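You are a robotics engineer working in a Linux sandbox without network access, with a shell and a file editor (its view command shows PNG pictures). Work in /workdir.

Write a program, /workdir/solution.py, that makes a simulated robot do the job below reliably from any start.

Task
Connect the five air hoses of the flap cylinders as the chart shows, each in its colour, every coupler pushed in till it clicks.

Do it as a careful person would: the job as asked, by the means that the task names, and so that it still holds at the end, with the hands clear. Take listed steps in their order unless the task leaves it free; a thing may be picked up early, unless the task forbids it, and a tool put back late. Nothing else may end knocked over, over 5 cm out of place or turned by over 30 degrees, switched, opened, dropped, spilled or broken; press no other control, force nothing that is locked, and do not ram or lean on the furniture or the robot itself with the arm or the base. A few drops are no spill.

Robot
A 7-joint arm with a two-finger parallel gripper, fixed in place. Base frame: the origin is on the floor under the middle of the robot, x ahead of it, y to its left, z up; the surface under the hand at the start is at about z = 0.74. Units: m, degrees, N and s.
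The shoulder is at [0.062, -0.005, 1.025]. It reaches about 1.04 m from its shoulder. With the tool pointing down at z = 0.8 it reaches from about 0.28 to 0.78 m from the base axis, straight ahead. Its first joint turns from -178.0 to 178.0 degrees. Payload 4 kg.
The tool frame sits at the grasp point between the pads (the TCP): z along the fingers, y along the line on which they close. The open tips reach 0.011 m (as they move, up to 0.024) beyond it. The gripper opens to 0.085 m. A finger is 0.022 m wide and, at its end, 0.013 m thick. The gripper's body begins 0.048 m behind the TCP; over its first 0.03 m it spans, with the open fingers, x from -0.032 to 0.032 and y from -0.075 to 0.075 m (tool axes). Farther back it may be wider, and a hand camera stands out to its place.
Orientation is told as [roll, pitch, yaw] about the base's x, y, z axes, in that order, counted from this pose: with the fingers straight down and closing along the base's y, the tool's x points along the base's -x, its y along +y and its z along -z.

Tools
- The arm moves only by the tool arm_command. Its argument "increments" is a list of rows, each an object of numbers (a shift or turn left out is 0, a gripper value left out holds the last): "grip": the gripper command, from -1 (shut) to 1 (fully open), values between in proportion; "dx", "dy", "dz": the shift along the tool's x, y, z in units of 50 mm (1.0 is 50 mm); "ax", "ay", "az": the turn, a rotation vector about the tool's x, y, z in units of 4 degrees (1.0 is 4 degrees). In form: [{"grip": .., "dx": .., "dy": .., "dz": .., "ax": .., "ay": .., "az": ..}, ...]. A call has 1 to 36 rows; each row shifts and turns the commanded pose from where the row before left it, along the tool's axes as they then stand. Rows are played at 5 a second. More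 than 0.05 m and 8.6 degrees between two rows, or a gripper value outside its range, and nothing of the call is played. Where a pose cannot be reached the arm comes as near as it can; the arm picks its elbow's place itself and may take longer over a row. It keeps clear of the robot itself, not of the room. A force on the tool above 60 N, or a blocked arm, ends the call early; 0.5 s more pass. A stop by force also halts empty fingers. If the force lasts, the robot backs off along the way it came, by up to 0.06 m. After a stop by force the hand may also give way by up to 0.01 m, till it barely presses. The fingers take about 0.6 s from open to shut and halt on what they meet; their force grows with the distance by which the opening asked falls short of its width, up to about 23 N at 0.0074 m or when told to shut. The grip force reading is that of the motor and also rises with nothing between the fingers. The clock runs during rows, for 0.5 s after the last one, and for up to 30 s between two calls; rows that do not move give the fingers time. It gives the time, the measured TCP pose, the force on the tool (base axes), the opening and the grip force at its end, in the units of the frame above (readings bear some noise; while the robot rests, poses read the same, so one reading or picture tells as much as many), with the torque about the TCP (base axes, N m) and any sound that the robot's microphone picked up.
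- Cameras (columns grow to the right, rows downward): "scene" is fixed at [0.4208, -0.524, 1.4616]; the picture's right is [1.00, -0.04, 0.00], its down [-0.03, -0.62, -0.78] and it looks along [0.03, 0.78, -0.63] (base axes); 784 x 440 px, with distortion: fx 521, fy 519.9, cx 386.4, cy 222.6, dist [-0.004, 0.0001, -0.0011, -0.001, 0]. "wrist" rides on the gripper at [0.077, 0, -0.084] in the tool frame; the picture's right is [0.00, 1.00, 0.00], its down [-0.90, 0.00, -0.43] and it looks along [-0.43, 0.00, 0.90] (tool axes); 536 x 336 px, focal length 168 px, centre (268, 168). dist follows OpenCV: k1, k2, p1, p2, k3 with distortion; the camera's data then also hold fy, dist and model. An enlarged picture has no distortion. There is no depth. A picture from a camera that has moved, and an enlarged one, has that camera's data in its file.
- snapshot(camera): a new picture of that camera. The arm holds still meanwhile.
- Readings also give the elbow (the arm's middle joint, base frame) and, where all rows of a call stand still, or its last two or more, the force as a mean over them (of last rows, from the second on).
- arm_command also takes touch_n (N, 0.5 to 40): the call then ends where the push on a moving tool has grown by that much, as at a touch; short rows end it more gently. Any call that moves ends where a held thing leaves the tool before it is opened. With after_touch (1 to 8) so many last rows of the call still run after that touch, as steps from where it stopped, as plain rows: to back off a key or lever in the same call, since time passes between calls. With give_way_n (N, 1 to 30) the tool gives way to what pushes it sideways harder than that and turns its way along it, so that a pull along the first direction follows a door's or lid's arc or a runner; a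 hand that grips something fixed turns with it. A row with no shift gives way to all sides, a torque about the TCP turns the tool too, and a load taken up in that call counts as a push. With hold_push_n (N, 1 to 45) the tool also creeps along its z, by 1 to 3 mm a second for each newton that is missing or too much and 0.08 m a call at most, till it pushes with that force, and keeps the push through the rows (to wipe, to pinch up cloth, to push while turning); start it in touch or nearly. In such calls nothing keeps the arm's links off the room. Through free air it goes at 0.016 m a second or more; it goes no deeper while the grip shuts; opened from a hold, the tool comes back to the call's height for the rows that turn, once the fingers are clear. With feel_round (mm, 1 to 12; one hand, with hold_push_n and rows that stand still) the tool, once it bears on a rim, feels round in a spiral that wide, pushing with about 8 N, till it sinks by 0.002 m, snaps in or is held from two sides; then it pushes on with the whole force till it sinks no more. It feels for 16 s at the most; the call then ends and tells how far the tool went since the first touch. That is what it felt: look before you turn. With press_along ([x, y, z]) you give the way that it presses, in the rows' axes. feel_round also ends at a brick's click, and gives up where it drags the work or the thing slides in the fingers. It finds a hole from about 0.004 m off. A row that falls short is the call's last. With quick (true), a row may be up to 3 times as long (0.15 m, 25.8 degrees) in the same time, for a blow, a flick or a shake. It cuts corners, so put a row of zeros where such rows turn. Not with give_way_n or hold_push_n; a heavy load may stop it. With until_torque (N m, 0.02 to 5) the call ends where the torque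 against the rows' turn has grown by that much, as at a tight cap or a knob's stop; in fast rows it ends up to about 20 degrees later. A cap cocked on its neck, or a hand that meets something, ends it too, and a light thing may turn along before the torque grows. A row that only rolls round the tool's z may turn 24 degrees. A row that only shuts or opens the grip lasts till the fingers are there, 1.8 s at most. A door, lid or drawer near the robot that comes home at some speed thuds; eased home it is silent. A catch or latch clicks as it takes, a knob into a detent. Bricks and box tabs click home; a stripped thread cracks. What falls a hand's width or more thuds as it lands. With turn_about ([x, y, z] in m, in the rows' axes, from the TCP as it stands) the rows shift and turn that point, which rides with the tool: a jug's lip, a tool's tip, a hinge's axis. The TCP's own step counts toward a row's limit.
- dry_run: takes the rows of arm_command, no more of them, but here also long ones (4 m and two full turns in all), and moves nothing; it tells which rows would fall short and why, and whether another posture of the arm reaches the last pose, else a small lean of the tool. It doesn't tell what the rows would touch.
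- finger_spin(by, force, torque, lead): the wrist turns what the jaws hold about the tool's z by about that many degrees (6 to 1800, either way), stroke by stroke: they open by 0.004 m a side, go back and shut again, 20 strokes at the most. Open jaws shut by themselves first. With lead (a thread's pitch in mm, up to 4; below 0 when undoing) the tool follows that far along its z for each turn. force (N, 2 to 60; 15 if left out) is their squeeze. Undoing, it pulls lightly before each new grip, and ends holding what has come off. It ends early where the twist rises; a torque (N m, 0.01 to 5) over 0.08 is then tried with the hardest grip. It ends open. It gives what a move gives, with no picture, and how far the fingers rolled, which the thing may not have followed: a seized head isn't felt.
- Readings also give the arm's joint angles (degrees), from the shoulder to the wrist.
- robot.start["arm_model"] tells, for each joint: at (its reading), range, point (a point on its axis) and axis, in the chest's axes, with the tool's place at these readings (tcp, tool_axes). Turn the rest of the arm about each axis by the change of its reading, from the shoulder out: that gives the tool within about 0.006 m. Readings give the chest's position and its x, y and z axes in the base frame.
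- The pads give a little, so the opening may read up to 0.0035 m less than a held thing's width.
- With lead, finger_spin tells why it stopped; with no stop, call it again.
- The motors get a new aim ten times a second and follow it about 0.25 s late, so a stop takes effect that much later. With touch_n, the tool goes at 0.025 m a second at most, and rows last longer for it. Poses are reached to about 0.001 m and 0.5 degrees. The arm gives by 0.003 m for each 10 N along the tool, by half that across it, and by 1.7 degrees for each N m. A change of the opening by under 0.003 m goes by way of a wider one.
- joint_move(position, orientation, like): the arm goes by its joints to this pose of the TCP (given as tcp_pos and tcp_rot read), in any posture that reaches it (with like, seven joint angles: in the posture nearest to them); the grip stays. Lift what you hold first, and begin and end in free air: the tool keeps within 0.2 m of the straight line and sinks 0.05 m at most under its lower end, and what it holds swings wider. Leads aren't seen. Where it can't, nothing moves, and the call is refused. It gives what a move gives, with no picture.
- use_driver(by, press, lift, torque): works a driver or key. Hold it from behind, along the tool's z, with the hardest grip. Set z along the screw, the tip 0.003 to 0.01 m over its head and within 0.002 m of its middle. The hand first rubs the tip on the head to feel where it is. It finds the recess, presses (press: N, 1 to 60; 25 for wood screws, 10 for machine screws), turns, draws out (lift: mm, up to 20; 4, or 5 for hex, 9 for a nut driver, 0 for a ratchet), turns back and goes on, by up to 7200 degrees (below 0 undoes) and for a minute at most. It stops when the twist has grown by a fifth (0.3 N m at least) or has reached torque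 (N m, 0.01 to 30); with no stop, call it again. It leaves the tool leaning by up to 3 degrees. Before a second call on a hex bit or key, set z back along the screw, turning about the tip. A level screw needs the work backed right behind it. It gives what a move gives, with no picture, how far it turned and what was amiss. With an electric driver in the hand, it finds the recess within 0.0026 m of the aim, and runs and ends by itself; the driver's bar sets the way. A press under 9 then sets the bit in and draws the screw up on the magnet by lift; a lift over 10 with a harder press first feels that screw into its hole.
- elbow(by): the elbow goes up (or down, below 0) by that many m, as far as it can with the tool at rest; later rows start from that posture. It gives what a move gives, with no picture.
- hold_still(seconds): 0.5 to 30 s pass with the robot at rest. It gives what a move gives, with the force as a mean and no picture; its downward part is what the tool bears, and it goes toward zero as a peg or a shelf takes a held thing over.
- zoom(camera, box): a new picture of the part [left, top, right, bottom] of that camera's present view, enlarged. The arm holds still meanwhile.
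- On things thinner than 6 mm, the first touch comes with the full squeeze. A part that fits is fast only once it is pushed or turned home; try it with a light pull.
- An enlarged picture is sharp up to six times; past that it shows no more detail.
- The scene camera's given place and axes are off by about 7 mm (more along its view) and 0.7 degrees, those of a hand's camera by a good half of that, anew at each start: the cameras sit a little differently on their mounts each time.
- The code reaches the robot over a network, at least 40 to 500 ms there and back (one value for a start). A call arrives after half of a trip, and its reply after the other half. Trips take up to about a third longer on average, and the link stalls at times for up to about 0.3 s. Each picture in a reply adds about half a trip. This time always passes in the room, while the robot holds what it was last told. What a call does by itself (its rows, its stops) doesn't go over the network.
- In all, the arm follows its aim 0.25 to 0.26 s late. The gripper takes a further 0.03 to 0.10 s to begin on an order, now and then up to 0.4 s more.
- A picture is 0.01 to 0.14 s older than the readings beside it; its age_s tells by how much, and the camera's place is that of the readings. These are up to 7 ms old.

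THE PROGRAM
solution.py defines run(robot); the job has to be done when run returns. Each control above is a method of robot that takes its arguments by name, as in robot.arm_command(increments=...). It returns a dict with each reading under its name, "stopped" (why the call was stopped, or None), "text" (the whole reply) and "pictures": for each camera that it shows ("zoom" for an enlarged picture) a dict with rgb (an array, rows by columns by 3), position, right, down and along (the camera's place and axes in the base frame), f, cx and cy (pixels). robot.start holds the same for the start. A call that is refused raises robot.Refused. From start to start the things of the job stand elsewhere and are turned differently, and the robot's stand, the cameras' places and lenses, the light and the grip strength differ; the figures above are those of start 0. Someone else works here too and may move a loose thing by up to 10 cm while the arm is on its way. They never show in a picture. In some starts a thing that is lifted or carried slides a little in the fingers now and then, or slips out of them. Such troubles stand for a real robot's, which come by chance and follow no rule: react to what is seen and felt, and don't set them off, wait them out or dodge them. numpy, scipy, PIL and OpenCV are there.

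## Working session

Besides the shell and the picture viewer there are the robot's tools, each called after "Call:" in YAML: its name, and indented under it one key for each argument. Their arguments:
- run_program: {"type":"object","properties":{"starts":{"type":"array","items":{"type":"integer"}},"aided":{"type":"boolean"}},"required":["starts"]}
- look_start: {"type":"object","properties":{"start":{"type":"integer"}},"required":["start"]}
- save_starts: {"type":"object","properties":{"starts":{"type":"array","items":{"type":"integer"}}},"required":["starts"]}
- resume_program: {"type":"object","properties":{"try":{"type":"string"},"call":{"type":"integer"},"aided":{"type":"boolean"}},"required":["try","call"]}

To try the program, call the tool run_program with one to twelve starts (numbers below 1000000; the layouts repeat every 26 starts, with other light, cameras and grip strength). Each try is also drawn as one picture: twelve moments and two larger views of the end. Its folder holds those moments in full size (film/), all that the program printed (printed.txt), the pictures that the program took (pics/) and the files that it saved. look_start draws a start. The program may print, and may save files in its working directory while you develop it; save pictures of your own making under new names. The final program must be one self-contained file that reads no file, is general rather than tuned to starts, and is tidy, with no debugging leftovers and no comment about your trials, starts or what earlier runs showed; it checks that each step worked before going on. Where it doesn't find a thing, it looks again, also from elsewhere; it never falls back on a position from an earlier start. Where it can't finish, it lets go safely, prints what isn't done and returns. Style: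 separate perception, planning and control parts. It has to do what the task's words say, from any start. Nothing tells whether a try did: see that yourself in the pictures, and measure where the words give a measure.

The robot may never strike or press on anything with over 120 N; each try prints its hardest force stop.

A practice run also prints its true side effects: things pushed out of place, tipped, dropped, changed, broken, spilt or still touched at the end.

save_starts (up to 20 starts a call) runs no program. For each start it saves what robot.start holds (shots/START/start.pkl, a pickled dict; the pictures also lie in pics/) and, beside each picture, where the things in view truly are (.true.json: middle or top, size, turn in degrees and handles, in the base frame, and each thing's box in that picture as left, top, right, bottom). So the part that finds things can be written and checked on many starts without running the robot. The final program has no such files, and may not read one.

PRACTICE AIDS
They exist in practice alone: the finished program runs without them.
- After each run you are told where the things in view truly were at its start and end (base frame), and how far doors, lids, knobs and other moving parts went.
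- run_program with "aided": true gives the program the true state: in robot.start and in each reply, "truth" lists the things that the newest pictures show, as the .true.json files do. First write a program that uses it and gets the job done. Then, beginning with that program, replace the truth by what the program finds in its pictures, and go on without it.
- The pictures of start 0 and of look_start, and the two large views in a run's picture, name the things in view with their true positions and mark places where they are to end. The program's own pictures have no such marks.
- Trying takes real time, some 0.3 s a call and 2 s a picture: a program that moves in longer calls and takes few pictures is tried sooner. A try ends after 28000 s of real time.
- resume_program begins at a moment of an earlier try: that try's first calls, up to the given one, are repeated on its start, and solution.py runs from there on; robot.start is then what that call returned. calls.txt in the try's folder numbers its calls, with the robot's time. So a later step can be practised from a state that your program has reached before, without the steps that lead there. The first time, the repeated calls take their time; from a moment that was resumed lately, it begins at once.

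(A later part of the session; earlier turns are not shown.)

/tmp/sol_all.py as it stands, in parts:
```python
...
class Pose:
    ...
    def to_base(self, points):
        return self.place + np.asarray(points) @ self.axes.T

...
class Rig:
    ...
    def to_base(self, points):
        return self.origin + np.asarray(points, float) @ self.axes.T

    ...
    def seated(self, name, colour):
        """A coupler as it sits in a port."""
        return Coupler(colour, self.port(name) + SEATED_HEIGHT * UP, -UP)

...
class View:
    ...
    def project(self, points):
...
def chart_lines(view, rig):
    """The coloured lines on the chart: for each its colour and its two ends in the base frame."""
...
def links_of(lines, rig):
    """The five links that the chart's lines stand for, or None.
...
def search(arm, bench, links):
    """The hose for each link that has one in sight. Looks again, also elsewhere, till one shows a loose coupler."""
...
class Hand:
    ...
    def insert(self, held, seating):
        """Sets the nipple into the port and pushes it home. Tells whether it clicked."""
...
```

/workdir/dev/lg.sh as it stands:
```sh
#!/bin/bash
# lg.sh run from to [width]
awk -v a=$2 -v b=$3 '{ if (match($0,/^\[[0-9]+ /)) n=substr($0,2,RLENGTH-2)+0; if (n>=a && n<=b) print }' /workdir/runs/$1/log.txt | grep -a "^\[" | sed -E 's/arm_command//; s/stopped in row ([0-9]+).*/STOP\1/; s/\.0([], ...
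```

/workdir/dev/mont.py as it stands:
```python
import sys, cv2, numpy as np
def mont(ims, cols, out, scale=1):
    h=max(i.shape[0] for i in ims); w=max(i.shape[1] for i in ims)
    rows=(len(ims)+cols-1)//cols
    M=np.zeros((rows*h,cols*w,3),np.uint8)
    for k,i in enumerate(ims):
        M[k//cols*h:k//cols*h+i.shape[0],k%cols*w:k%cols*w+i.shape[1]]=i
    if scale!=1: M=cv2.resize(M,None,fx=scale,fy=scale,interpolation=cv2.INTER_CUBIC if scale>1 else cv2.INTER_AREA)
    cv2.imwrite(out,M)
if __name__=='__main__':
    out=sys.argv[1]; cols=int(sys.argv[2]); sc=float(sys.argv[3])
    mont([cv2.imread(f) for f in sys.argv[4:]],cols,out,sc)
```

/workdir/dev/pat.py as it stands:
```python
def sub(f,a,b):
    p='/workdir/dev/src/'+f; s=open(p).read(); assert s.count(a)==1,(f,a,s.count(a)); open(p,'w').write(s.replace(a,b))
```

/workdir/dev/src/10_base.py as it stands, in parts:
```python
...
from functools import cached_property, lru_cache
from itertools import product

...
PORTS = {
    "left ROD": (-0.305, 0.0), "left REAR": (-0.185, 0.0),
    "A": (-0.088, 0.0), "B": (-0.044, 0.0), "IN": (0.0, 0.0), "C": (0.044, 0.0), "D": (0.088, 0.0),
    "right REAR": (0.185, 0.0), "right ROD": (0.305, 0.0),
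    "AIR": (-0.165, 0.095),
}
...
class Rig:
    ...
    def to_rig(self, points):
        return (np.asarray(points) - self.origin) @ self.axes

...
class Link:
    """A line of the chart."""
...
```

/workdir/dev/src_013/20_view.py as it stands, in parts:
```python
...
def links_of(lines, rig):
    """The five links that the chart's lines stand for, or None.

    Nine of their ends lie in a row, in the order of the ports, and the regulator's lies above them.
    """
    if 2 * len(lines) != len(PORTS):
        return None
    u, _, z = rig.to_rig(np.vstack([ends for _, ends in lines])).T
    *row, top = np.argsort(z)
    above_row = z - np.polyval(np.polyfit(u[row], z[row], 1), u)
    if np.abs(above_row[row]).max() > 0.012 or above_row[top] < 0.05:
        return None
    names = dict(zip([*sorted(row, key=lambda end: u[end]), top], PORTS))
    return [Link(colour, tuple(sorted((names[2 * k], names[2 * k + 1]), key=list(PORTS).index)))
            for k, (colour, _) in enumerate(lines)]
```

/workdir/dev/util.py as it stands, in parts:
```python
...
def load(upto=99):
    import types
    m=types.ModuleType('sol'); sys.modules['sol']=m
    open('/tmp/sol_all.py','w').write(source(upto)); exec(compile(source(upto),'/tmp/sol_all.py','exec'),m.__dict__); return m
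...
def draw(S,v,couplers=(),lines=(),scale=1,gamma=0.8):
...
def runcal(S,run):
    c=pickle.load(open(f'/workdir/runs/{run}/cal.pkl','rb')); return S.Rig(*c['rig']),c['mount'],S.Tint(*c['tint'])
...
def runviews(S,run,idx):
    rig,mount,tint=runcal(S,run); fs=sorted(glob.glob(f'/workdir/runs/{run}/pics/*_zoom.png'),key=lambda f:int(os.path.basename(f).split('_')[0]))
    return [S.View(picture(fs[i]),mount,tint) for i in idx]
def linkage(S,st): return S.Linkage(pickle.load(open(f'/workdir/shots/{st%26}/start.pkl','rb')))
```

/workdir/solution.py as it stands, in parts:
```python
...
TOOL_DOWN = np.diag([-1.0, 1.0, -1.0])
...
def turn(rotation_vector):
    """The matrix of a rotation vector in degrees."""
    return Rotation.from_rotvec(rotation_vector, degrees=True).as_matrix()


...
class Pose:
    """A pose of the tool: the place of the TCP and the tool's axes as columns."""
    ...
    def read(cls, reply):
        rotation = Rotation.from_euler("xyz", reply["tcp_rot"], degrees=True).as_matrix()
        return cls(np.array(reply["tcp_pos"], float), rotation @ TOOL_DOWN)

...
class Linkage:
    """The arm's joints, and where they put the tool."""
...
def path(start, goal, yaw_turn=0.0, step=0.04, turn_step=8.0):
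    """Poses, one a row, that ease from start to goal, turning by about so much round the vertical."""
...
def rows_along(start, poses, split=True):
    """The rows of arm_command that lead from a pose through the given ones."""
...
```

View /workdir/runs/014_start0/film.png

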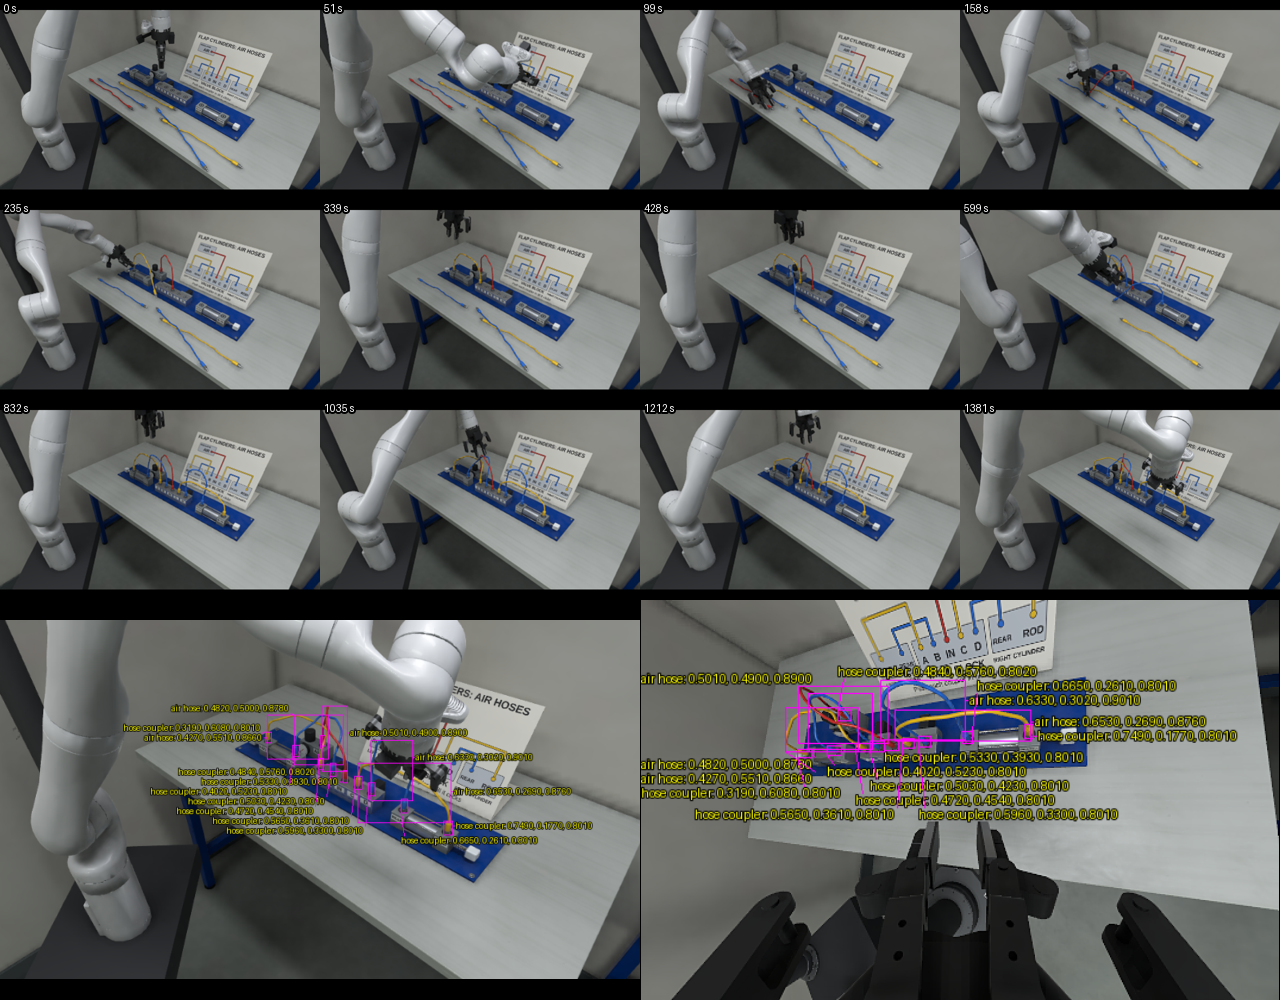

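```bash
cd /workdir && cat > dev/t21.py <<'E'
import re,glob,numpy as np
np.set_printoptions(suppress=True,linewidth=200)
ok=[];bad=set();good_after=[]
for f in sorted(glob.glob('runs/014_*/log.txt')):
    L=[l for l in open(f,errors='ignore') if l.startswith('[')]
    seq=[]
    for l in L:
        if 'REFUSED joint_move' in l: seq.append(('R',l.split('joint_move')[1].strip()))
        elif '. joint_move' in l:
            j=eval(re.search(r' j (\[.*?\])',l).group(1)); p=eval(re.search(r'(\[[-0-9., ]+\]) \[',l).group(1)); seq.append(('M',j,p)); ok.append(j)
        else: seq.append(('-',))
    s=''.join(x[0] for x in seq)
    for m in re.finditer('RMRMRMR',s):
        a,b=seq[m.start()+3],seq[m.start()+5]
        bad.add((f[9:16],)+tuple((2*np.array(b[1])-a[1]).round(-0).astype(int)//3*3)+tuple((2*np.array(b[2])-a[2]).round(2)))
    print(f, {x[1] for x in seq if x[0]=='R'}, s.count('R'), s.count('M'), len(re.findall('RMRMRMR',s)), len(re.findall('RRRR',s)), len(re.findall('(?<![RM])RMM',s)))
ok=np.array(ok); print(ok.min(0),ok.max(0)); print(np.sort(ok[:,0])[-30:]);print(np.sort(ok[:,0])[:10])
for b in sorted(bad): print(*b)
E
python dev/t21.py | head -70
```

```text
runs/014_start0/log.txt {'it found no way there; nothing moved'} 64 148 8 2 0
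runs/014_start1/log.txt {'it found no way there; nothing moved'} 252 208 5 11 0
runs/014_start12/log.txt {'it found no way there; nothing moved'} 36 67 3 0 0
runs/014_start13/log.txt {'it found no way there; nothing moved'} 16 65 3 0 0
runs/014_start15/log.txt set() 0 10 0 0 0
runs/014_start18/log.txt {'it found no way there; nothing moved'} 28 107 4 0 0
runs/014_start21/log.txt {'it found no way there; nothing moved'} 56 96 7 0 0
runs/014_start23/log.txt {'it found no way there; nothing moved'} 28 98 1 0 0
runs/014_start24/log.txt {'it found no way there; nothing moved'} 128 245 21 1 0
runs/014_start4/log.txt {'it found no way there; nothing moved'} 108 114 6 5 0
runs/014_start8/log.txt {'it found no way there; nothing moved'} 48 133 8 0 0
runs/014_start9/log.txt {'it found no way there; nothing moved'} 4 60 1 0 0
[ -70.  -29.  -43.   20.  -78.   19. -172.] [111.  67.  38. 132.  63. 115. 164.]
[101. 102. 102. 102. 102. 102. 102. 103. 103. 103. 103. 103. 103. 103. 104. 104. 104. 104. 105. 106. 106. 106. 107. 107. 108. 108. 109. 110. 111. 111.]
[-70. -69. -68. -68. -57. -52. -51. -50. -50. -50.]
start0/ 93 -9 -12 120 33 57 -54 0.14 0.32 1.06
start0/ 93 -9 -9 120 33 57 -54 0.14 0.32 1.06
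start0/ 93 -9 -9 120 33 60 -54 0.14 0.31 1.05
start0/ 96 -9 -9 120 36 57 -54 0.14 0.32 1.07
start0/ 96 0 -9 111 42 66 -78 0.18 0.36 1.07
start0/ 96 3 -9 117 42 66 -78 0.17 0.34 1.04
start0/ 102 12 30 84 9 81 -120 0.21 0.38 1.09
start0/ 105 6 -3 120 48 78 -81 0.21 0.27 1.05
start1/ 69 3 -39 96 27 72 -69 0.09 0.38 1.11
start1/ 90 3 -15 99 24 72 -69 0.09 0.38 1.09
start1/ 90 3 -15 99 27 72 -69 0.08 0.38 1.09
start1/ 93 -15 -6 126 36 57 -72 0.16 0.28 1.06
start1/ 111 -3 0 129 45 72 -81 0.2 0.23 1.03
start12 -33 -15 -6 129 -45 39 105 0.41 -0.04 1.05
start12 -33 -15 3 126 -39 48 129 0.39 -0.06 1.06
start12 105 -6 -6 105 27 81 -72 0.1 0.29 1.09
start13 93 6 -9 120 54 78 -78 0.24 0.28 1.05
start13 99 9 -6 123 48 81 -81 0.23 0.26 1.03
start13 108 6 3 120 48 78 -78 0.22 0.27 1.05
start18 93 21 27 81 3 81 -138 0.22 0.39 1.05
start18 93 21 30 84 3 81 -138 0.22 0.39 1.05
start18 96 18 27 81 3 81 -138 0.23 0.4 1.08
start18 96 24 27 81 9 69 -114 0.26 0.46 1.04
start21 99 -9 -6 126 42 66 -78 0.19 0.26 1.04
start21 99 -3 -12 123 45 75 -84 0.18 0.25 1.06
start21 102 12 27 96 12 84 -123 0.19 0.29 1.04
start21 102 12 27 99 12 84 -126 0.19 0.29 1.04
start21 105 15 27 93 12 84 -126 0.18 0.33 1.04
start21 105 15 27 96 12 84 -123 0.19 0.29 1.04
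start21 108 -18 -3 123 36 66 -102 0.14 0.25 1.07
start23 93 3 -12 117 48 72 -81 0.19 0.31 1.06
start24 -30 -12 0 126 -39 75 84 0.3 0.09 1.06
start24 -27 -9 3 129 -39 75 84 0.28 0.09 1.03
start24 84 3 -21 114 42 69 -75 0.17 0.34 1.06
start24 87 0 -15 120 42 81 -72 0.21 0.22 1.05
start24 87 3 -18 114 42 69 -78 0.17 0.34 1.06
start24 87 3 -18 114 42 69 -75 0.17 0.34 1.06
start24 87 3 -18 120 42 84 -72 0.21 0.22 1.05
start24 90 -12 -12 111 24 72 -63 0.12 0.27 1.09
start24 90 3 -15 114 42 69 -78 0.17 0.34 1.06
start24 90 3 -15 114 42 69 -75 0.17 0.34 1.06
start24 93 -12 -9 111 21 72 -63 0.12 0.28 1.09
start24 93 6 -15 114 36 81 -69 0.17 0.28 1.04
start24 93 6 -12 123 42 84 -72 0.21 0.22 1.04
start24 96 -15 -6 114 24 72 -63 0.12 0.27 1.09
start24 102 15 27 87 9 78 -114 0.2 0.38 1.06
start24 102 18 27 84 6 84 -132 0.18 0.36 1.06
start24 105 -12 0 114 24 72 -66 0.12 0.27 1.09
start24 105 6 3 123 39 81 -72 0.21 0.22 1.04
start24 105 36 -3 69 33 96 -81 0.11 0.47 1.04
start24 123 -9 3 126 36 75 -87 0.13 0.23 1.04
start4/ 69 3 -39 96 27 72 -66 0.09 0.38 1.11
start4/ 96 3 -12 99 24 75 -69 0.09 0.38 1.09
start4/ 102 15 27 93 6 87 -138 0.18 0.29 1.04
start4/ 105 12 24 90 9 81 147 0.14 0.38 1.06
```

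```bash
cd /workdir && (cat dev/src/*.py; cat <<'E'

def run(robot):
    np.set_printoptions(precision=3, suppress=True)
    def jm(tag, p, o, like=None):
        kw = dict(position=list(map(float,p)), orientation=list(map(float,o)))
        if like is not None: kw["like"] = list(map(float, like))
        try:
            r = robot.joint_move(**kw)
            print(tag, "OK", r["tcp_pos"], np.round(r["joint angles"]), r["clock"])
            return r
        except robot.Refused as e:
            print(tag, "REF", e)
    s = robot.start
    p0, o0, j0 = s["tcp_pos"], s["tcp_rot"], s["joint angles"]
    print(p0, o0, j0)
    P, O, J = np.array([0.208, 0.37, 1.063]), np.array([-3.727, 18.099, 138.887]), [107, 17, 35, 88, 8, 81, -115]
    goal = Pose.read({"tcp_pos": P, "tcp_rot": O})
    print(robot.dry_run(increments=rows_along(Pose.read(s), [goal], split=False))["text"])
    def trial(tag, p, o, like):
        if jm(tag, p, o, like): jm(" back", p0, o0, j0)
    trial("same", P, O, J)
    trial("nolike", P, O, None)
    trial("like now", P, O, j0)
    trial("higher", P + [0, 0, 0.02], O, J)
    trial("x+", P + [0.015, 0, 0], O, J)
    trial("y+", P + [0, 0.015, 0], O, J)
    trial("old rot", P, o0, J)
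    trial("old pos", p0, O, J)
    r = robot.arm_command(increments=rows_along(Pose.read(robot.hold_still(seconds=0.5)), path(Pose.read(s), goal)))
    print(r["text"][:600])
    jm("there", P, O, J)
E
) > solution.py; python -m py_compile solution.py
```

```text
(no output)
```

Call:
resume_program:
  try: "014_start0"
  call: 146
  aided: true

```text
start 0: the program ran to its end; ended at 349 s after 14 calls; force stops 0; side effects: none; picture: runs/015_start0/film.png
truly, at the start (base frame, m): air hose middle [0.185, 0.451, 0.744]; hose coupler middle [0.052, 0.586, 0.747], turned 49.0 degrees; hose coupler middle [0.311, 0.309, 0.747], turned -139.0 degrees; air hose middle [0.245, 0.457, 0.744]; hose coupler middle [0.106, 0.586, 0.747], turned 54.0 degrees; hose coupler middle [0.379, 0.322, 0.747], turned -138.0 degrees; air hose middle [0.386, 0.419, 0.744]; hose coupler middle [0.24, 0.54, 0.747], turned 53.0 degrees; hose coupler middle [0.529, 0.294, 0.747], turned -134.0 degrees; air hose middle [0.542, 0.119, 0.745]; hose coupler middle [0.452, 0.286, 0.747], turned 29.0 degrees; hose coupler middle [0.616, -0.055, 0.747], turned -158.0 degrees; air hose middle [0.616, 0.084, 0.744]; hose coupler middle [0.474, 0.209, 0.747], turned 53.0 degrees; hose coupler middle [0.747, -0.054, 0.747], turned -143.0 degrees; hose chart middle [0.811, 0.477, 0.873], turned -44.0 degrees
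truly, at the end (base frame, m): air hose middle [0.51, 0.487, 0.895]; hose coupler middle [0.484, 0.576, 0.805], turned 103.0 degrees; hose coupler middle [0.534, 0.392, 0.801], turned -85.0 degrees; air hose middle [0.246, 0.457, 0.744]; hose coupler middle [0.106, 0.585, 0.747], turned 153.0 degrees; hose coupler middle [0.379, 0.322, 0.747], turned -143.0 degrees; air hose middle [0.381, 0.507, 0.85]; hose coupler middle [0.319, 0.608, 0.801], turned 18.0 degrees; hose coupler middle [0.439, 0.371, 0.756], turned -147.0 degrees; air hose middle [0.542, 0.119, 0.745]; hose coupler middle [0.452, 0.286, 0.747], turned 29.0 degrees; hose coupler middle [0.616, -0.055, 0.747], turned -158.0 degrees; air hose middle [0.616, 0.084, 0.744]; hose coupler middle [0.474, 0.209, 0.747], turned 53.0 degrees; hose coupler middle [0.747, -0.054, 0.747], turned -143.0 degrees
[0.2238, 0.3799, 1.0786] [-0.8, 13.8, 152.1] [94.8, 15.8, 24.7, 84.6, 7.3, 82.4, -99.7]
every row is in reach
same REF it found no way there; nothing moved
nolike OK [0.2079, 0.3701, 1.0629] [  82.   16.    1.   87.   17.   84. -125.] 342.1
 back OK [0.2236, 0.3798, 1.079] [  94.   16.   23.   85.    8.   82. -100.] 344.1
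like now REF it found no way there; nothing moved
higher REF it found no way there; nothing moved
x+ REF it found no way there; nothing moved
y+ REF it found no way there; nothing moved
old rot OK [0.2076, 0.3695, 1.0633] [ 100.   14.   29.   90.    7.   79. -102.] 345.5
 back OK [0.2245, 0.3799, 1.0782] [  93.   16.   23.   85.    8.   82. -100.] 346.6
old pos REF it found no way there; nothing moved
clock: 348.9
tcp_pos: [0.2074, 0.3691, 1.0635]
tcp_rot: [-3.9, 18.0, 138.8]
force: [-0.4, -0.2, 0.6]
ft_torque: [0.01, 0.01, -0.01]
opening: 0.0255
grasp_force: 0.0
joint angles: [99.1, 16.2, 23.9, 88.1, 11.4, 81.9, -118.5]
elbow: [0.049, 0.121, 1.4292]
joints allow a turn about the tool's z of: [30.0, -310.0]
chest position: [0.0, -0.0001, 1.0248]
chest axes: [[1.0, 0.0, 0.0], [0.0, 1.0, 0.0], [0.0, 0.0, 1.0]]
there REF it found no way there; nothing moved
```

```bash
cd /workdir && dev/lg.sh 014_start0 59 78 200; dev/lg.sh 014_start0 340 347 160
```

```text
[59 153s] . 12 [0.2713, 0.4847, 0.8635] [-2, -1, 2] F [0.8, 0, -0.2] op 0.0315 gf 0.0 j [68, 41, 1, 82, 2, 59, 114] 
[59 153s] begin cpu 0.0 red->AIR hd -10 from [-0.186, -0.157, -0.032] lean 45 op 0.032 tilt 3 wind 300 turn 33 cost 1.6 (g 0.0) #0
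[60 153s] . zoom #18
[61 155s] . 6 [0.2804, 0.414, 0.8172] [-3, -1, 2] F [-0.4, -0.7, 0.2] op 0.0315 gf 0.0 j [64, 39, 1, 97, 2, 46, 118] 
[62 155s] . zoom #19
[62 155s] sight cpu 0.2 moved [-0, 0.7, 1.1] 2 deg err [-0, -0.2, -0.1] tilt 41/42
[63 156s] . 4 [0.2863, 0.4129, 0.7972] [-2, -2, 1] F [0.3, -0.4, 1.2] op 0.0315 gf 0.0 j [65, 40, 3, 100, 2, 41, 117] 
[64 158s] . 6 {'touch_n': 4.0} [0.2937, 0.4142, 0.7826] [-2, -2, 1] F [-0.4, -0.1, -0.4] op 0.0315 gf 0.1 j [64, 42, 3, 99, 2, 39, 118] 
[65 159s] . 2 [0.2936, 0.4143, 0.7816] [-2, -2, 1] F [0, -0.2, -0.1] op 0.0315 gf 0.1 j [64, 42, 3, 99, 2, 39, 118] 
[66 160s] . 2 [0.2944, 0.4131, 0.7807] [-2, -2, 1] F [-0.4, -0.2, -0.4] op 0.0315 gf 0.1 j [64, 42, 3, 99, 2, 39, 118] 
[67 161s] . 1 [0.2945, 0.4131, 0.7807] [-2, -2, 1] F [0.4, -0.2, 0.2] op 0.0142 gf 22.8 j [64, 42, 3, 99, 2, 39, 118] 
[68 163s] . 7 [0.2899, 0.4146, 0.8767] [-2, -3, 1] F [-0.6, -0.4, 0.2] op 0.0142 gf 22.7 j [65, 32, 3, 96, 2, 52, 118] 
[69 163s] . zoom #20
[69 163s] see_held cpu 0.7 [3.05, -0.27, 23.07] yaw/pivot [-0.2, 45] err [-0.1, -0.3, -0.5] tilt 42/42
[70 163s] . dry_run 
[71 168s] . 17 [0.4727, 0.5669, 0.8449] [0, -45, 35] F [-0.7, 0.5, -1.1] op 0.0139 gf 22.5 j [82, 50, 32, 96, 33, -2, 112] 
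[72 168s] . zoom #21
[72 168s] see_held cpu 0.1 [3.07, -0.26, 23.02] yaw/pivot [-0.3, 44.9] err [1.4, 0.8, -0.5] tilt 0/0
[73 170s] . 4 [0.4733, 0.5673, 0.8355] [0, -45, 35] F [-0.2, 0.6, -0.6] op 0.0139 gf 22.7 j [82, 52, 33, 96, 33, -4, 112] 
[74 170s] . 2 [0.4732, 0.5674, 0.8342] [0, -45, 35] F [-0.5, -0.2, 0.5] op 0.0139 gf 22.9 j [82, 52, 33, 96, 33, -4, 112] 
[75 173s] . 9 {'touch_n': 6.0} [0.473, 0.568, 0.8281] [0, -45, 35] F [-1.7, -0.8, 4] op 0.0139 gf 22.7 j [82, 53, 34, 97, 33, -5, 112] 
[76 175s] . 10 {'touch_n': 30.0} [0.4729, 0.5678, 0.8189] [1, -46, 35] F [-4.6, -3.7, 13.5] op 0.0139 gf 23.1 j [83, 54, 36, 97, 32, -7, 111] heard: snap
[76 175s] push cpu 0.0 True
[76 175s] insert cpu 0.1 True
[77 177s] . 1 [0.4729, 0.5678, 0.8188] [1, -46, 35] F [0.3, 0.8, 0.2] op 0.0261 gf 0.0 j [84, 54, 36, 97, 32, -7, 111] 
[78 180s] . 13 [0.3351, 0.4555, 1.0587] [4, -26, 36] F [0.7, -0.9, -0.3] op 0.0261 gf 0.0 j [57, 14, -8, 94, 14, 48, 145] 
[78 180s] REFUSED joint_move it found no way there; nothing moved
[340 778s] . 13 [0.4328, 0.2747, 1.0481] [-1, -16, 35] F [0, -0.2, 0.5] op 0.0262 gf 0.1 j [-6, 19, -57, 95, 23, 60, 158] 
[341 788s] . joint_move 0 [0.3474, 0.4455, 1.1288] [0, 12, -135] F [0.6, 0, 0.2] op 0.0262 gf 0.0 j [58, 21, -1, 66, 4, 80, -14] 
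[342 788s] . zoom #81
[343 791s] . joint_move 0 [0.2045, 0.4464, 1.0604] [23, 31, -126] F [0.5, -1.1, -0.9] op 0.0262 gf 0.0 j [94, 16, -2, 98, 42, 67, -65] 
[344 791s] . zoom #82
[345 798s] . joint_move 0 [0.3487, 0.3019, 1.0604] [-23, 31, -144] F [0.3, -0.3, 0.9] op 0.0262 gf 0.0 j [37, -2, 11, 119, -42, 45, 42] OFF [26, -2, 0, 118, -42
[346 798s] . zoom #83
[346 798s] unseated cpu 0.4 ['AIR'] -0.5 -1.4 -2.9 -1.3 -1.5 -1.0 -1.1
[347 802s] . joint_move 0 [0.5873, 0.2046, 1.1278] [0, 13, -135] F [0.1, 0, 0.3] op 0.0262 gf 0.1 j [19, 27, 2, 58, -6, 84, 28] 
```

```bash
cd /workdir && (cat dev/src/*.py; cat <<'E'

def run(robot):
    np.set_printoptions(precision=3, suppress=True)
    L = Linkage(robot.start) if "arm_model" in robot.start else None
    print("model" , L is not None)
    def jm(tag, p, o, like=None):
        kw = dict(position=list(map(float,p)), orientation=list(map(float,o)))
        if like is not None: kw["like"] = list(map(float, like))
        try:
            r = robot.joint_move(**kw)
            print(tag, "OK", np.round(r["joint angles"]), r["clock"], [l for l in r["text"].splitlines() if "allow" in l])
            return r
        except robot.Refused as e:
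            print(tag, "REF")
    s = robot.start
    print([ (t["centre"]) for t in robot.snapshot(camera="scene")["truth"] if t["name"]=="hose coupler" and t["centre"][2]>0.79])
    p0, o0, j0 = s["tcp_pos"], s["tcp_rot"], s["joint angles"]
    P, O, J = np.array([0.208, 0.37, 1.063]), np.array([-3.727, 18.099, 138.887]), np.array([107, 17, 35, 88, 8, 81, -115.])
    J0 = np.array([82, 16, 1, 87, 17, 84, -125.])
    for s in (0, 0.25, 0.5, 0.75, 1.0, -0.5, -1):
        jm(f"mix {s}", P, O, J0 + s * (J - J0))
    goal = Pose.read({"tcp_pos": P, "tcp_rot": O})
    for t in range(-40, 61, 10):
        g = Pose(goal.place, goal.axes @ turn([0, 0, t]))
        jm(f"spin {t}", P, Rotation.from_matrix(g.axes @ TOOL_DOWN).as_euler("xyz", degrees=True), J - [0,0,0,0,0,0,t])
E
) > solution.py; python -m py_compile solution.py
```

```text
(no output)
```

Call:
resume_program:
  try: "014_start0"
  call: 146
  aided: true

```text
start 0: the program ran to its end; ended at 350 s after 19 calls; force stops 0; side effects: none; picture: runs/016_start0/film.png
truly, at the start (base frame, m): air hose middle [0.185, 0.451, 0.744]; hose coupler middle [0.052, 0.586, 0.747], turned 49.0 degrees; hose coupler middle [0.311, 0.309, 0.747], turned -139.0 degrees; air hose middle [0.245, 0.457, 0.744]; hose coupler middle [0.106, 0.586, 0.747], turned 54.0 degrees; hose coupler middle [0.379, 0.322, 0.747], turned -138.0 degrees; air hose middle [0.386, 0.419, 0.744]; hose coupler middle [0.24, 0.54, 0.747], turned 53.0 degrees; hose coupler middle [0.529, 0.294, 0.747], turned -134.0 degrees; air hose middle [0.542, 0.119, 0.745]; hose coupler middle [0.452, 0.286, 0.747], turned 29.0 degrees; hose coupler middle [0.616, -0.055, 0.747], turned -158.0 degrees; air hose middle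 [0.616, 0.084, 0.744]; hose coupler middle [0.474, 0.209, 0.747], turned 53.0 degrees; hose coupler middle [0.747, -0.054, 0.747], turned -143.0 degrees; hose chart middle [0.811, 0.477, 0.873], turned -44.0 degrees
truly, at the end (base frame, m): air hose middle [0.51, 0.487, 0.895]; hose coupler middle [0.484, 0.576, 0.805], turned 103.0 degrees; hose coupler middle [0.534, 0.392, 0.801], turned -85.0 degrees; air hose middle [0.246, 0.457, 0.744]; hose coupler middle [0.106, 0.585, 0.747], turned 153.0 degrees; hose coupler middle [0.379, 0.322, 0.747], turned -143.0 degrees; air hose middle [0.381, 0.507, 0.85]; hose coupler middle [0.319, 0.608, 0.801], turned 18.0 degrees; hose coupler middle [0.439, 0.371, 0.756], turned -147.0 degrees; air hose middle [0.542, 0.119, 0.745]; hose coupler middle [0.452, 0.286, 0.747], turned 29.0 degrees; hose coupler middle [0.616, -0.055, 0.747], turned -158.0 degrees; air hose middle [0.616, 0.084, 0.744]; hose coupler middle [0.474, 0.209, 0.747], turned 53.0 degrees; hose coupler middle [0.747, -0.054, 0.747], turned -143.0 degrees
model True
[[0.484, 0.576, 0.805], [0.534, 0.392, 0.801], [0.319, 0.608, 0.801]]
mix 0 OK [  82.   16.    1.   87.   17.   84. -125.] 342.1 []
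mix 0.25 OK [  87.   16.    8.   87.   15.   83. -123.] 343.2 []
mix 0.5 OK [  93.   16.   16.   88.   13.   83. -120.] 344.3 []
mix 0.75 OK [  99.   16.   24.   88.   11.   82. -118.] 345.5 []
mix 1.0 REF
mix -0.5 OK [  71.   17.  -14.   87.   21.   85. -129.] 348.1 []
mix -1 OK [  59.   19.  -31.   86.   26.   87. -134.] 349.6 []
spin -40 REF
spin -30 REF
spin -20 REF
spin -10 REF
spin 0 REF
spin 10 REF
spin 20 REF
spin 30 REF
spin 40 REF
spin 50 REF
spin 60 REF
```

```bash
cd /workdir && cat > dev/t22.py <<'E'
from util import *
import re
S=load(); np.set_printoptions(precision=3,suppress=True,linewidth=200)
def ew(L,j):
    link=S.Pose(np.zeros(3),np.eye(3)); pts=[]
    for point,axis,rot in zip(L.points,L.axes,S.turn(L.axes*(j-L.at)[:,None])):
        pts.append(link.to_base(point)); link=S.Pose(link.to_base(point-rot@point),link.axes@rot)
    return pts[3],pts[5]
ok=[];bad=[]
for f in sorted(glob.glob('../runs/014_*/log.txt')):
    st=int(f.split('start')[1].split('/')[0]); Lk=linkage(S,st)
    seq=[]
    for l in open(f,errors='ignore'):
        if not l.startswith('['): continue
        if 'REFUSED joint_move' in l: seq.append(('R',))
        elif '. joint_move' in l:
            j=np.array(eval(re.search(r' j (\[.*?\])',l).group(1))); seq.append(('M',j)); ok.append(np.concatenate(ew(Lk,j)))
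        else: seq.append(('-',))
    s=''.join(x[0] for x in seq)
    for m in re.finditer('RMRMRMR',s):
        a,b=seq[m.start()+3],seq[m.start()+5]; bad.append(np.concatenate(ew(Lk,2*b[1]-a[1])))
ok=np.array(ok);bad=np.array(bad)
print(ok[np.argsort(ok[:,0])[:12]]);print(ok[np.argsort(ok[:,3])[:12]]); print()
print(np.unique(bad.round(2),axis=0)[::2])
vs=runviews(S,'014_start0',[81,82,83]); rig=runcal(S,'014_start0')[0]
ims=[]
for v in vs:
    im=draw(S,v,[rig.seated('AIR','red'),rig.seated('IN','red')],scale=2)
    for p in('AIR','IN'):
        x,y=(v.project(rig.seated(p,'red').middle)*2).astype(int); ims.append(cv2.resize(cv2.copyMakeBorder(im,80,80,80,80,0)[y:y+160,x:x+160],None,fx=2,fy=2))
mont(ims[::2]+ims[1::2],3,'/tmp/a.png')
E
cd dev && python t22.py
```

```text
[[-0.099 -0.042  1.412  0.199  0.033  1.347]
 [-0.077  0.004  1.423  0.22  -0.014  1.321]
 [-0.077  0.004  1.423  0.22  -0.014  1.321]
 [-0.075 -0.153  1.393  0.13   0.083  1.36 ]
 [-0.075 -0.153  1.393  0.13   0.083  1.36 ]
 [-0.068 -0.114  1.409  0.166  0.09   1.36 ]
 [-0.066 -0.116  1.409  0.164  0.092  1.36 ]
 [-0.061  0.048  1.425  0.208 -0.074  1.318]
 [-0.055  0.011  1.429  0.235 -0.032  1.317]
 [-0.048  0.042  1.429  0.217 -0.069  1.302]
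 [-0.048 -0.043  1.429  0.236  0.067  1.353]
 [-0.048  0.044  1.429  0.216 -0.071  1.302]]
[[-0.009  0.261  1.347 -0.102  0.542  1.24 ]
 [-0.009  0.261  1.347 -0.096  0.559  1.292]
 [-0.014  0.299  1.312 -0.09   0.593  1.23 ]
 [-0.001  0.286  1.327 -0.069  0.591  1.294]
 [ 0.022  0.31   1.306 -0.023  0.617  1.252]
 [ 0.039  0.215  1.386 -0.02   0.513  1.305]
 [ 0.022  0.31   1.306 -0.019  0.618  1.257]
 [ 0.023  0.301  1.317 -0.018  0.608  1.262]
 [ 0.023  0.301  1.317 -0.018  0.608  1.262]
 [ 0.062  0.009  1.446 -0.014  0.271  1.288]
 [ 0.058  0.136  1.423 -0.013  0.425  1.322]
 [ 0.028  0.301  1.317 -0.011  0.608  1.262]]

[[-0.02  0.04  1.44  0.24 -0.09  1.31]
 [-0.02  0.05  1.43  0.22 -0.08  1.29]
 [ 0.    0.24  1.37 -0.09  0.53  1.28]
 [ 0.03  0.12  1.43  0.1   0.41  1.33]
 [ 0.04  0.1   1.43  0.08  0.4   1.36]
 [ 0.04  0.1   1.43  0.12  0.39  1.32]
 [ 0.04  0.11  1.43  0.11  0.39  1.32]
 [ 0.04  0.12  1.43  0.12  0.41  1.33]
 [ 0.05  0.04  1.44 -0.01  0.27  1.24]
 [ 0.05  0.05  1.44 -0.02  0.29  1.25]
 [ 0.05  0.13  1.42  0.17  0.42  1.39]
 [ 0.05  0.17  1.41  0.17  0.45  1.34]
 [ 0.06  0.01  1.45 -0.05  0.25  1.27]
 [ 0.06  0.03  1.44 -0.03  0.29  1.3 ]
 [ 0.06  0.03  1.44 -0.03  0.32  1.37]
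 [ 0.06  0.04  1.44 -0.02  0.29  1.27]
 [ 0.06  0.04  1.44 -0.02  0.3   1.29]
 [ 0.06  0.06  1.44  0.    0.3   1.25]
 [ 0.07 -0.09  1.44  0.    0.21  1.37]
 [ 0.07 -0.07  1.44 -0.    0.21  1.32]
 [ 0.07 -0.06  1.44 -0.01  0.22  1.32]
 [ 0.07 -0.05  1.44  0.    0.21  1.28]
 [ 0.07 -0.02  1.44 -0.02  0.22  1.27]
 [ 0.07 -0.01  1.45 -0.01  0.24  1.26]
 [ 0.07 -0.    1.45 -0.02  0.23  1.25]
 [ 0.07  0.    1.45 -0.01  0.24  1.25]
 [ 0.07  0.01  1.45 -0.02  0.31  1.4 ]
 [ 0.07  0.02  1.45 -0.02  0.27  1.27]
 [ 0.08 -0.09  1.43  0.01  0.21  1.37]
 [ 0.09 -0.06  1.44 -0.04  0.19  1.3 ]
 [ 0.11 -0.11  1.43 -0.01  0.16  1.34]]
```

View /tmp/a.png

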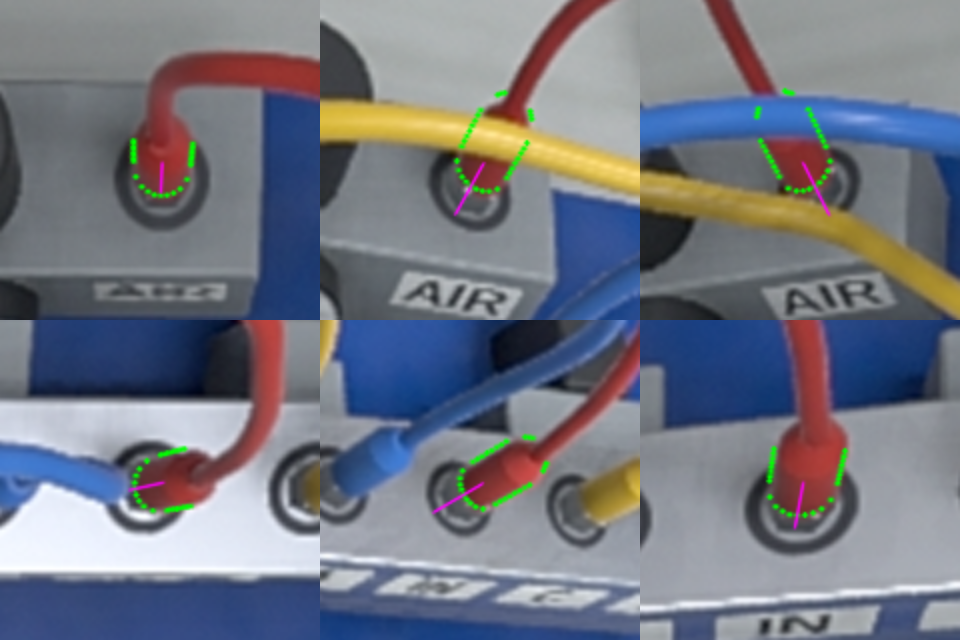

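```bash
cd /workdir && cat > dev/t23.py <<'E'
from util import *
import re
S=load(); np.set_printoptions(precision=3,suppress=True,linewidth=200)
ims=[]
for f in sorted(glob.glob('../runs/014_*/log.txt')):
    run=f.split('/')[2]; rig=runcal(S,run)[0]
    txt=open(f,errors='ignore').read()
    first=int(re.findall(r'zoom #(\d+)',txt.split('find_rig')[0])[-1])+1
    out=[]
    for k in range(first,first+4):
        try: v=runviews(S,run,[k])[0]
        except IndexError: break
        if v.axes[2,2]<-0.9: break
        lines=S.chart_lines(v,rig); ok=S.links_of(lines,rig) is not None
        out.append((ok,[c[0] for c,_ in lines]))
        if not ok and run in('014_start15','014_start0'):
            im=draw(S,v,lines=[e for _,e in lines]); ims.append(im)
        if ok: break
    print(run,out)
mont(ims,2,'/tmp/a.png')
E
cd dev && python t23.py
```

```text
014_start0 [(False, ['r', 'y', 'y', 'b', 'b', 'b'])]
014_start1 [(False, ['r', 'y', 'y', 'b', 'b', 'b'])]
014_start12 [(False, ['r', 'y', 'y', 'b', 'b', 'b'])]
014_start13 [(False, ['r', 'y', 'y', 'b', 'b', 'b'])]
014_start15 [(False, ['r', 'y', 'y', 'b', 'b', 'b'])]
014_start18 [(False, ['r', 'y', 'y', 'b', 'b', 'b'])]
014_start21 [(False, ['r', 'y', 'y', 'b', 'b', 'b'])]
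014_start23 [(False, ['r', 'y', 'y', 'b', 'b', 'b'])]
014_start24 [(False, ['r', 'y', 'y', 'b', 'b', 'b'])]
014_start4 [(False, ['r', 'y', 'y', 'b', 'b', 'b'])]
014_start8 [(False, ['r', 'y', 'y', 'b', 'b', 'b'])]
014_start9 [(False, ['r', 'y', 'y', 'b', 'b', 'b'])]
```

View /tmp/a.png

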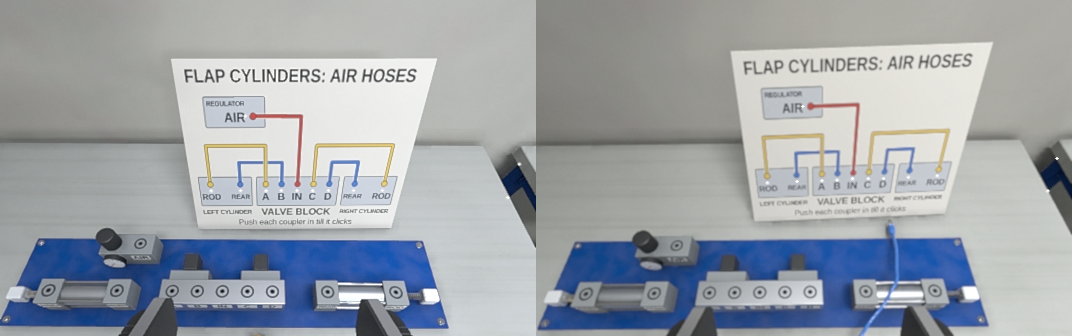

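```bash
cd /workdir && python - <<'E'
import sys; sys.path.insert(0,'dev')
from pat import sub
sub('10_base.py','from itertools import product','from itertools import combinations, product')
sub('20_view.py','''    """The five links that the chart's lines stand for, or None.

    Nine of their ends lie in a row, in the order of the ports, and the regulator's lies above them.
    """
    if 2 * len(lines) != len(PORTS):
        return None
    u, _, z = rig.to_rig(np.vstack([ends for _, ends in lines])).T
    *row, top = np.argsort(z)
    above_row = z - np.polyval(np.polyfit(u[row], z[row], 1), u)
    if np.abs(above_row[row]).max() > 0.012 or above_row[top] < 0.05:
        return None
    names = dict(zip([*sorted(row, key=lambda end: u[end]), top], PORTS))
    return [Link(colour, tuple(sorted((names[2 * k], names[2 * k + 1]), key=list(PORTS).index)))
            for k, (colour, _) in enumerate(lines)]
''','''    """The five links that the chart's lines stand for, or None.

    Nine of their ends lie close together in a row, in the order of the ports; the regulator's lies above them.
    """
    for five in combinations(lines, len(PORTS) // 2):
        u, _, z = rig.to_rig(np.vstack([ends for _, ends in five])).T
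        *row, top = np.argsort(z)
        above_row = z - np.polyval(np.polyfit(u[row], z[row], 1), u)
        if np.abs(above_row[row]).max() < 0.012 and above_row[top] > 0.05 and np.diff(np.sort(u[row])).max() < 0.08:
            names = dict(zip([*sorted(row, key=lambda end: u[end]), top], PORTS))
            return [Link(colour, tuple(sorted((names[2 * k], names[2 * k + 1]), key=list(PORTS).index)))
                    for k, (colour, _) in enumerate(five)]
    return None
''')
E
cat > dev/t23.py <<'E'
from util import *
import re
S=load(); np.set_printoptions(precision=3,suppress=True,linewidth=200)
ims=[]
for f in sorted(glob.glob('../runs/014_*/log.txt')):
    run=f.split('/')[2]; rig=runcal(S,run)[0]
    txt=open(f,errors='ignore').read()
    first=int(re.findall(r'zoom #(\d+)',txt.split('find_rig')[0])[-1])+1
    out=[]
    for k in range(first,first+4):
        try: v=runviews(S,run,[k])[0]
        except IndexError: break
        if v.focal[0]>280 and v.focal[0]<290: break
        lines=S.chart_lines(v,rig); ok=S.links_of(lines,rig)
        u=np.sort(rig.to_rig(np.vstack([e for _,e in lines]))[:,0])
        out.append((ok and ''.join(sorted(l.colour[0]+l.ports[0]+l.ports[1] for l in ok))=='bDright REARbleft REARBrINAIRyCright RODyleft RODA',''.join(c[0] for c,_ in lines)))
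        if not ok: ims.append(draw(S,v,lines=[e for _,e in lines]))
    print(run,out)
print(u)
if ims: mont(ims[:6],2,'/tmp/a.png')
E
cd dev; python t23.py
```

```text
014_start0 [(True, 'ryybbb'), (True, 'ryybbb'), (True, 'ryybb')]
014_start1 [(True, 'ryybbb'), (True, 'ryybbb'), (True, 'ryybb')]
014_start12 [(True, 'ryybbb'), (True, 'ryybb')]
014_start13 [(True, 'ryybbb'), (True, 'ryybbb'), (True, 'ryybb')]
014_start15 [(True, 'ryybbb'), (True, 'ryybbb'), (None, 'ryyb'), (True, 'ryybbb')]
014_start18 [(True, 'ryybbb'), (True, 'ryybbb'), (True, 'ryybb')]
014_start21 [(True, 'ryybbb'), (True, 'ryybbb'), (True, 'ryybb')]
014_start23 [(True, 'ryybbb'), (True, 'ryybbb'), (True, 'ryybb')]
014_start24 [(True, 'ryybbb'), (True, 'ryybbb'), (None, 'ryyb'), (True, 'ryybb')]
014_start4 [(True, 'ryybbb'), (True, 'ryybbb'), (True, 'ryybb')]
014_start8 [(True, 'ryybbb'), (True, 'ryybbb'), (True, 'ryybb')]
014_start9 [(True, 'ryybbb'), (True, 'ryybbb'), (True, 'ryybb')]
[0.008 0.063 0.081 0.108 0.136 0.165 0.192 0.22  0.264 0.315]
```

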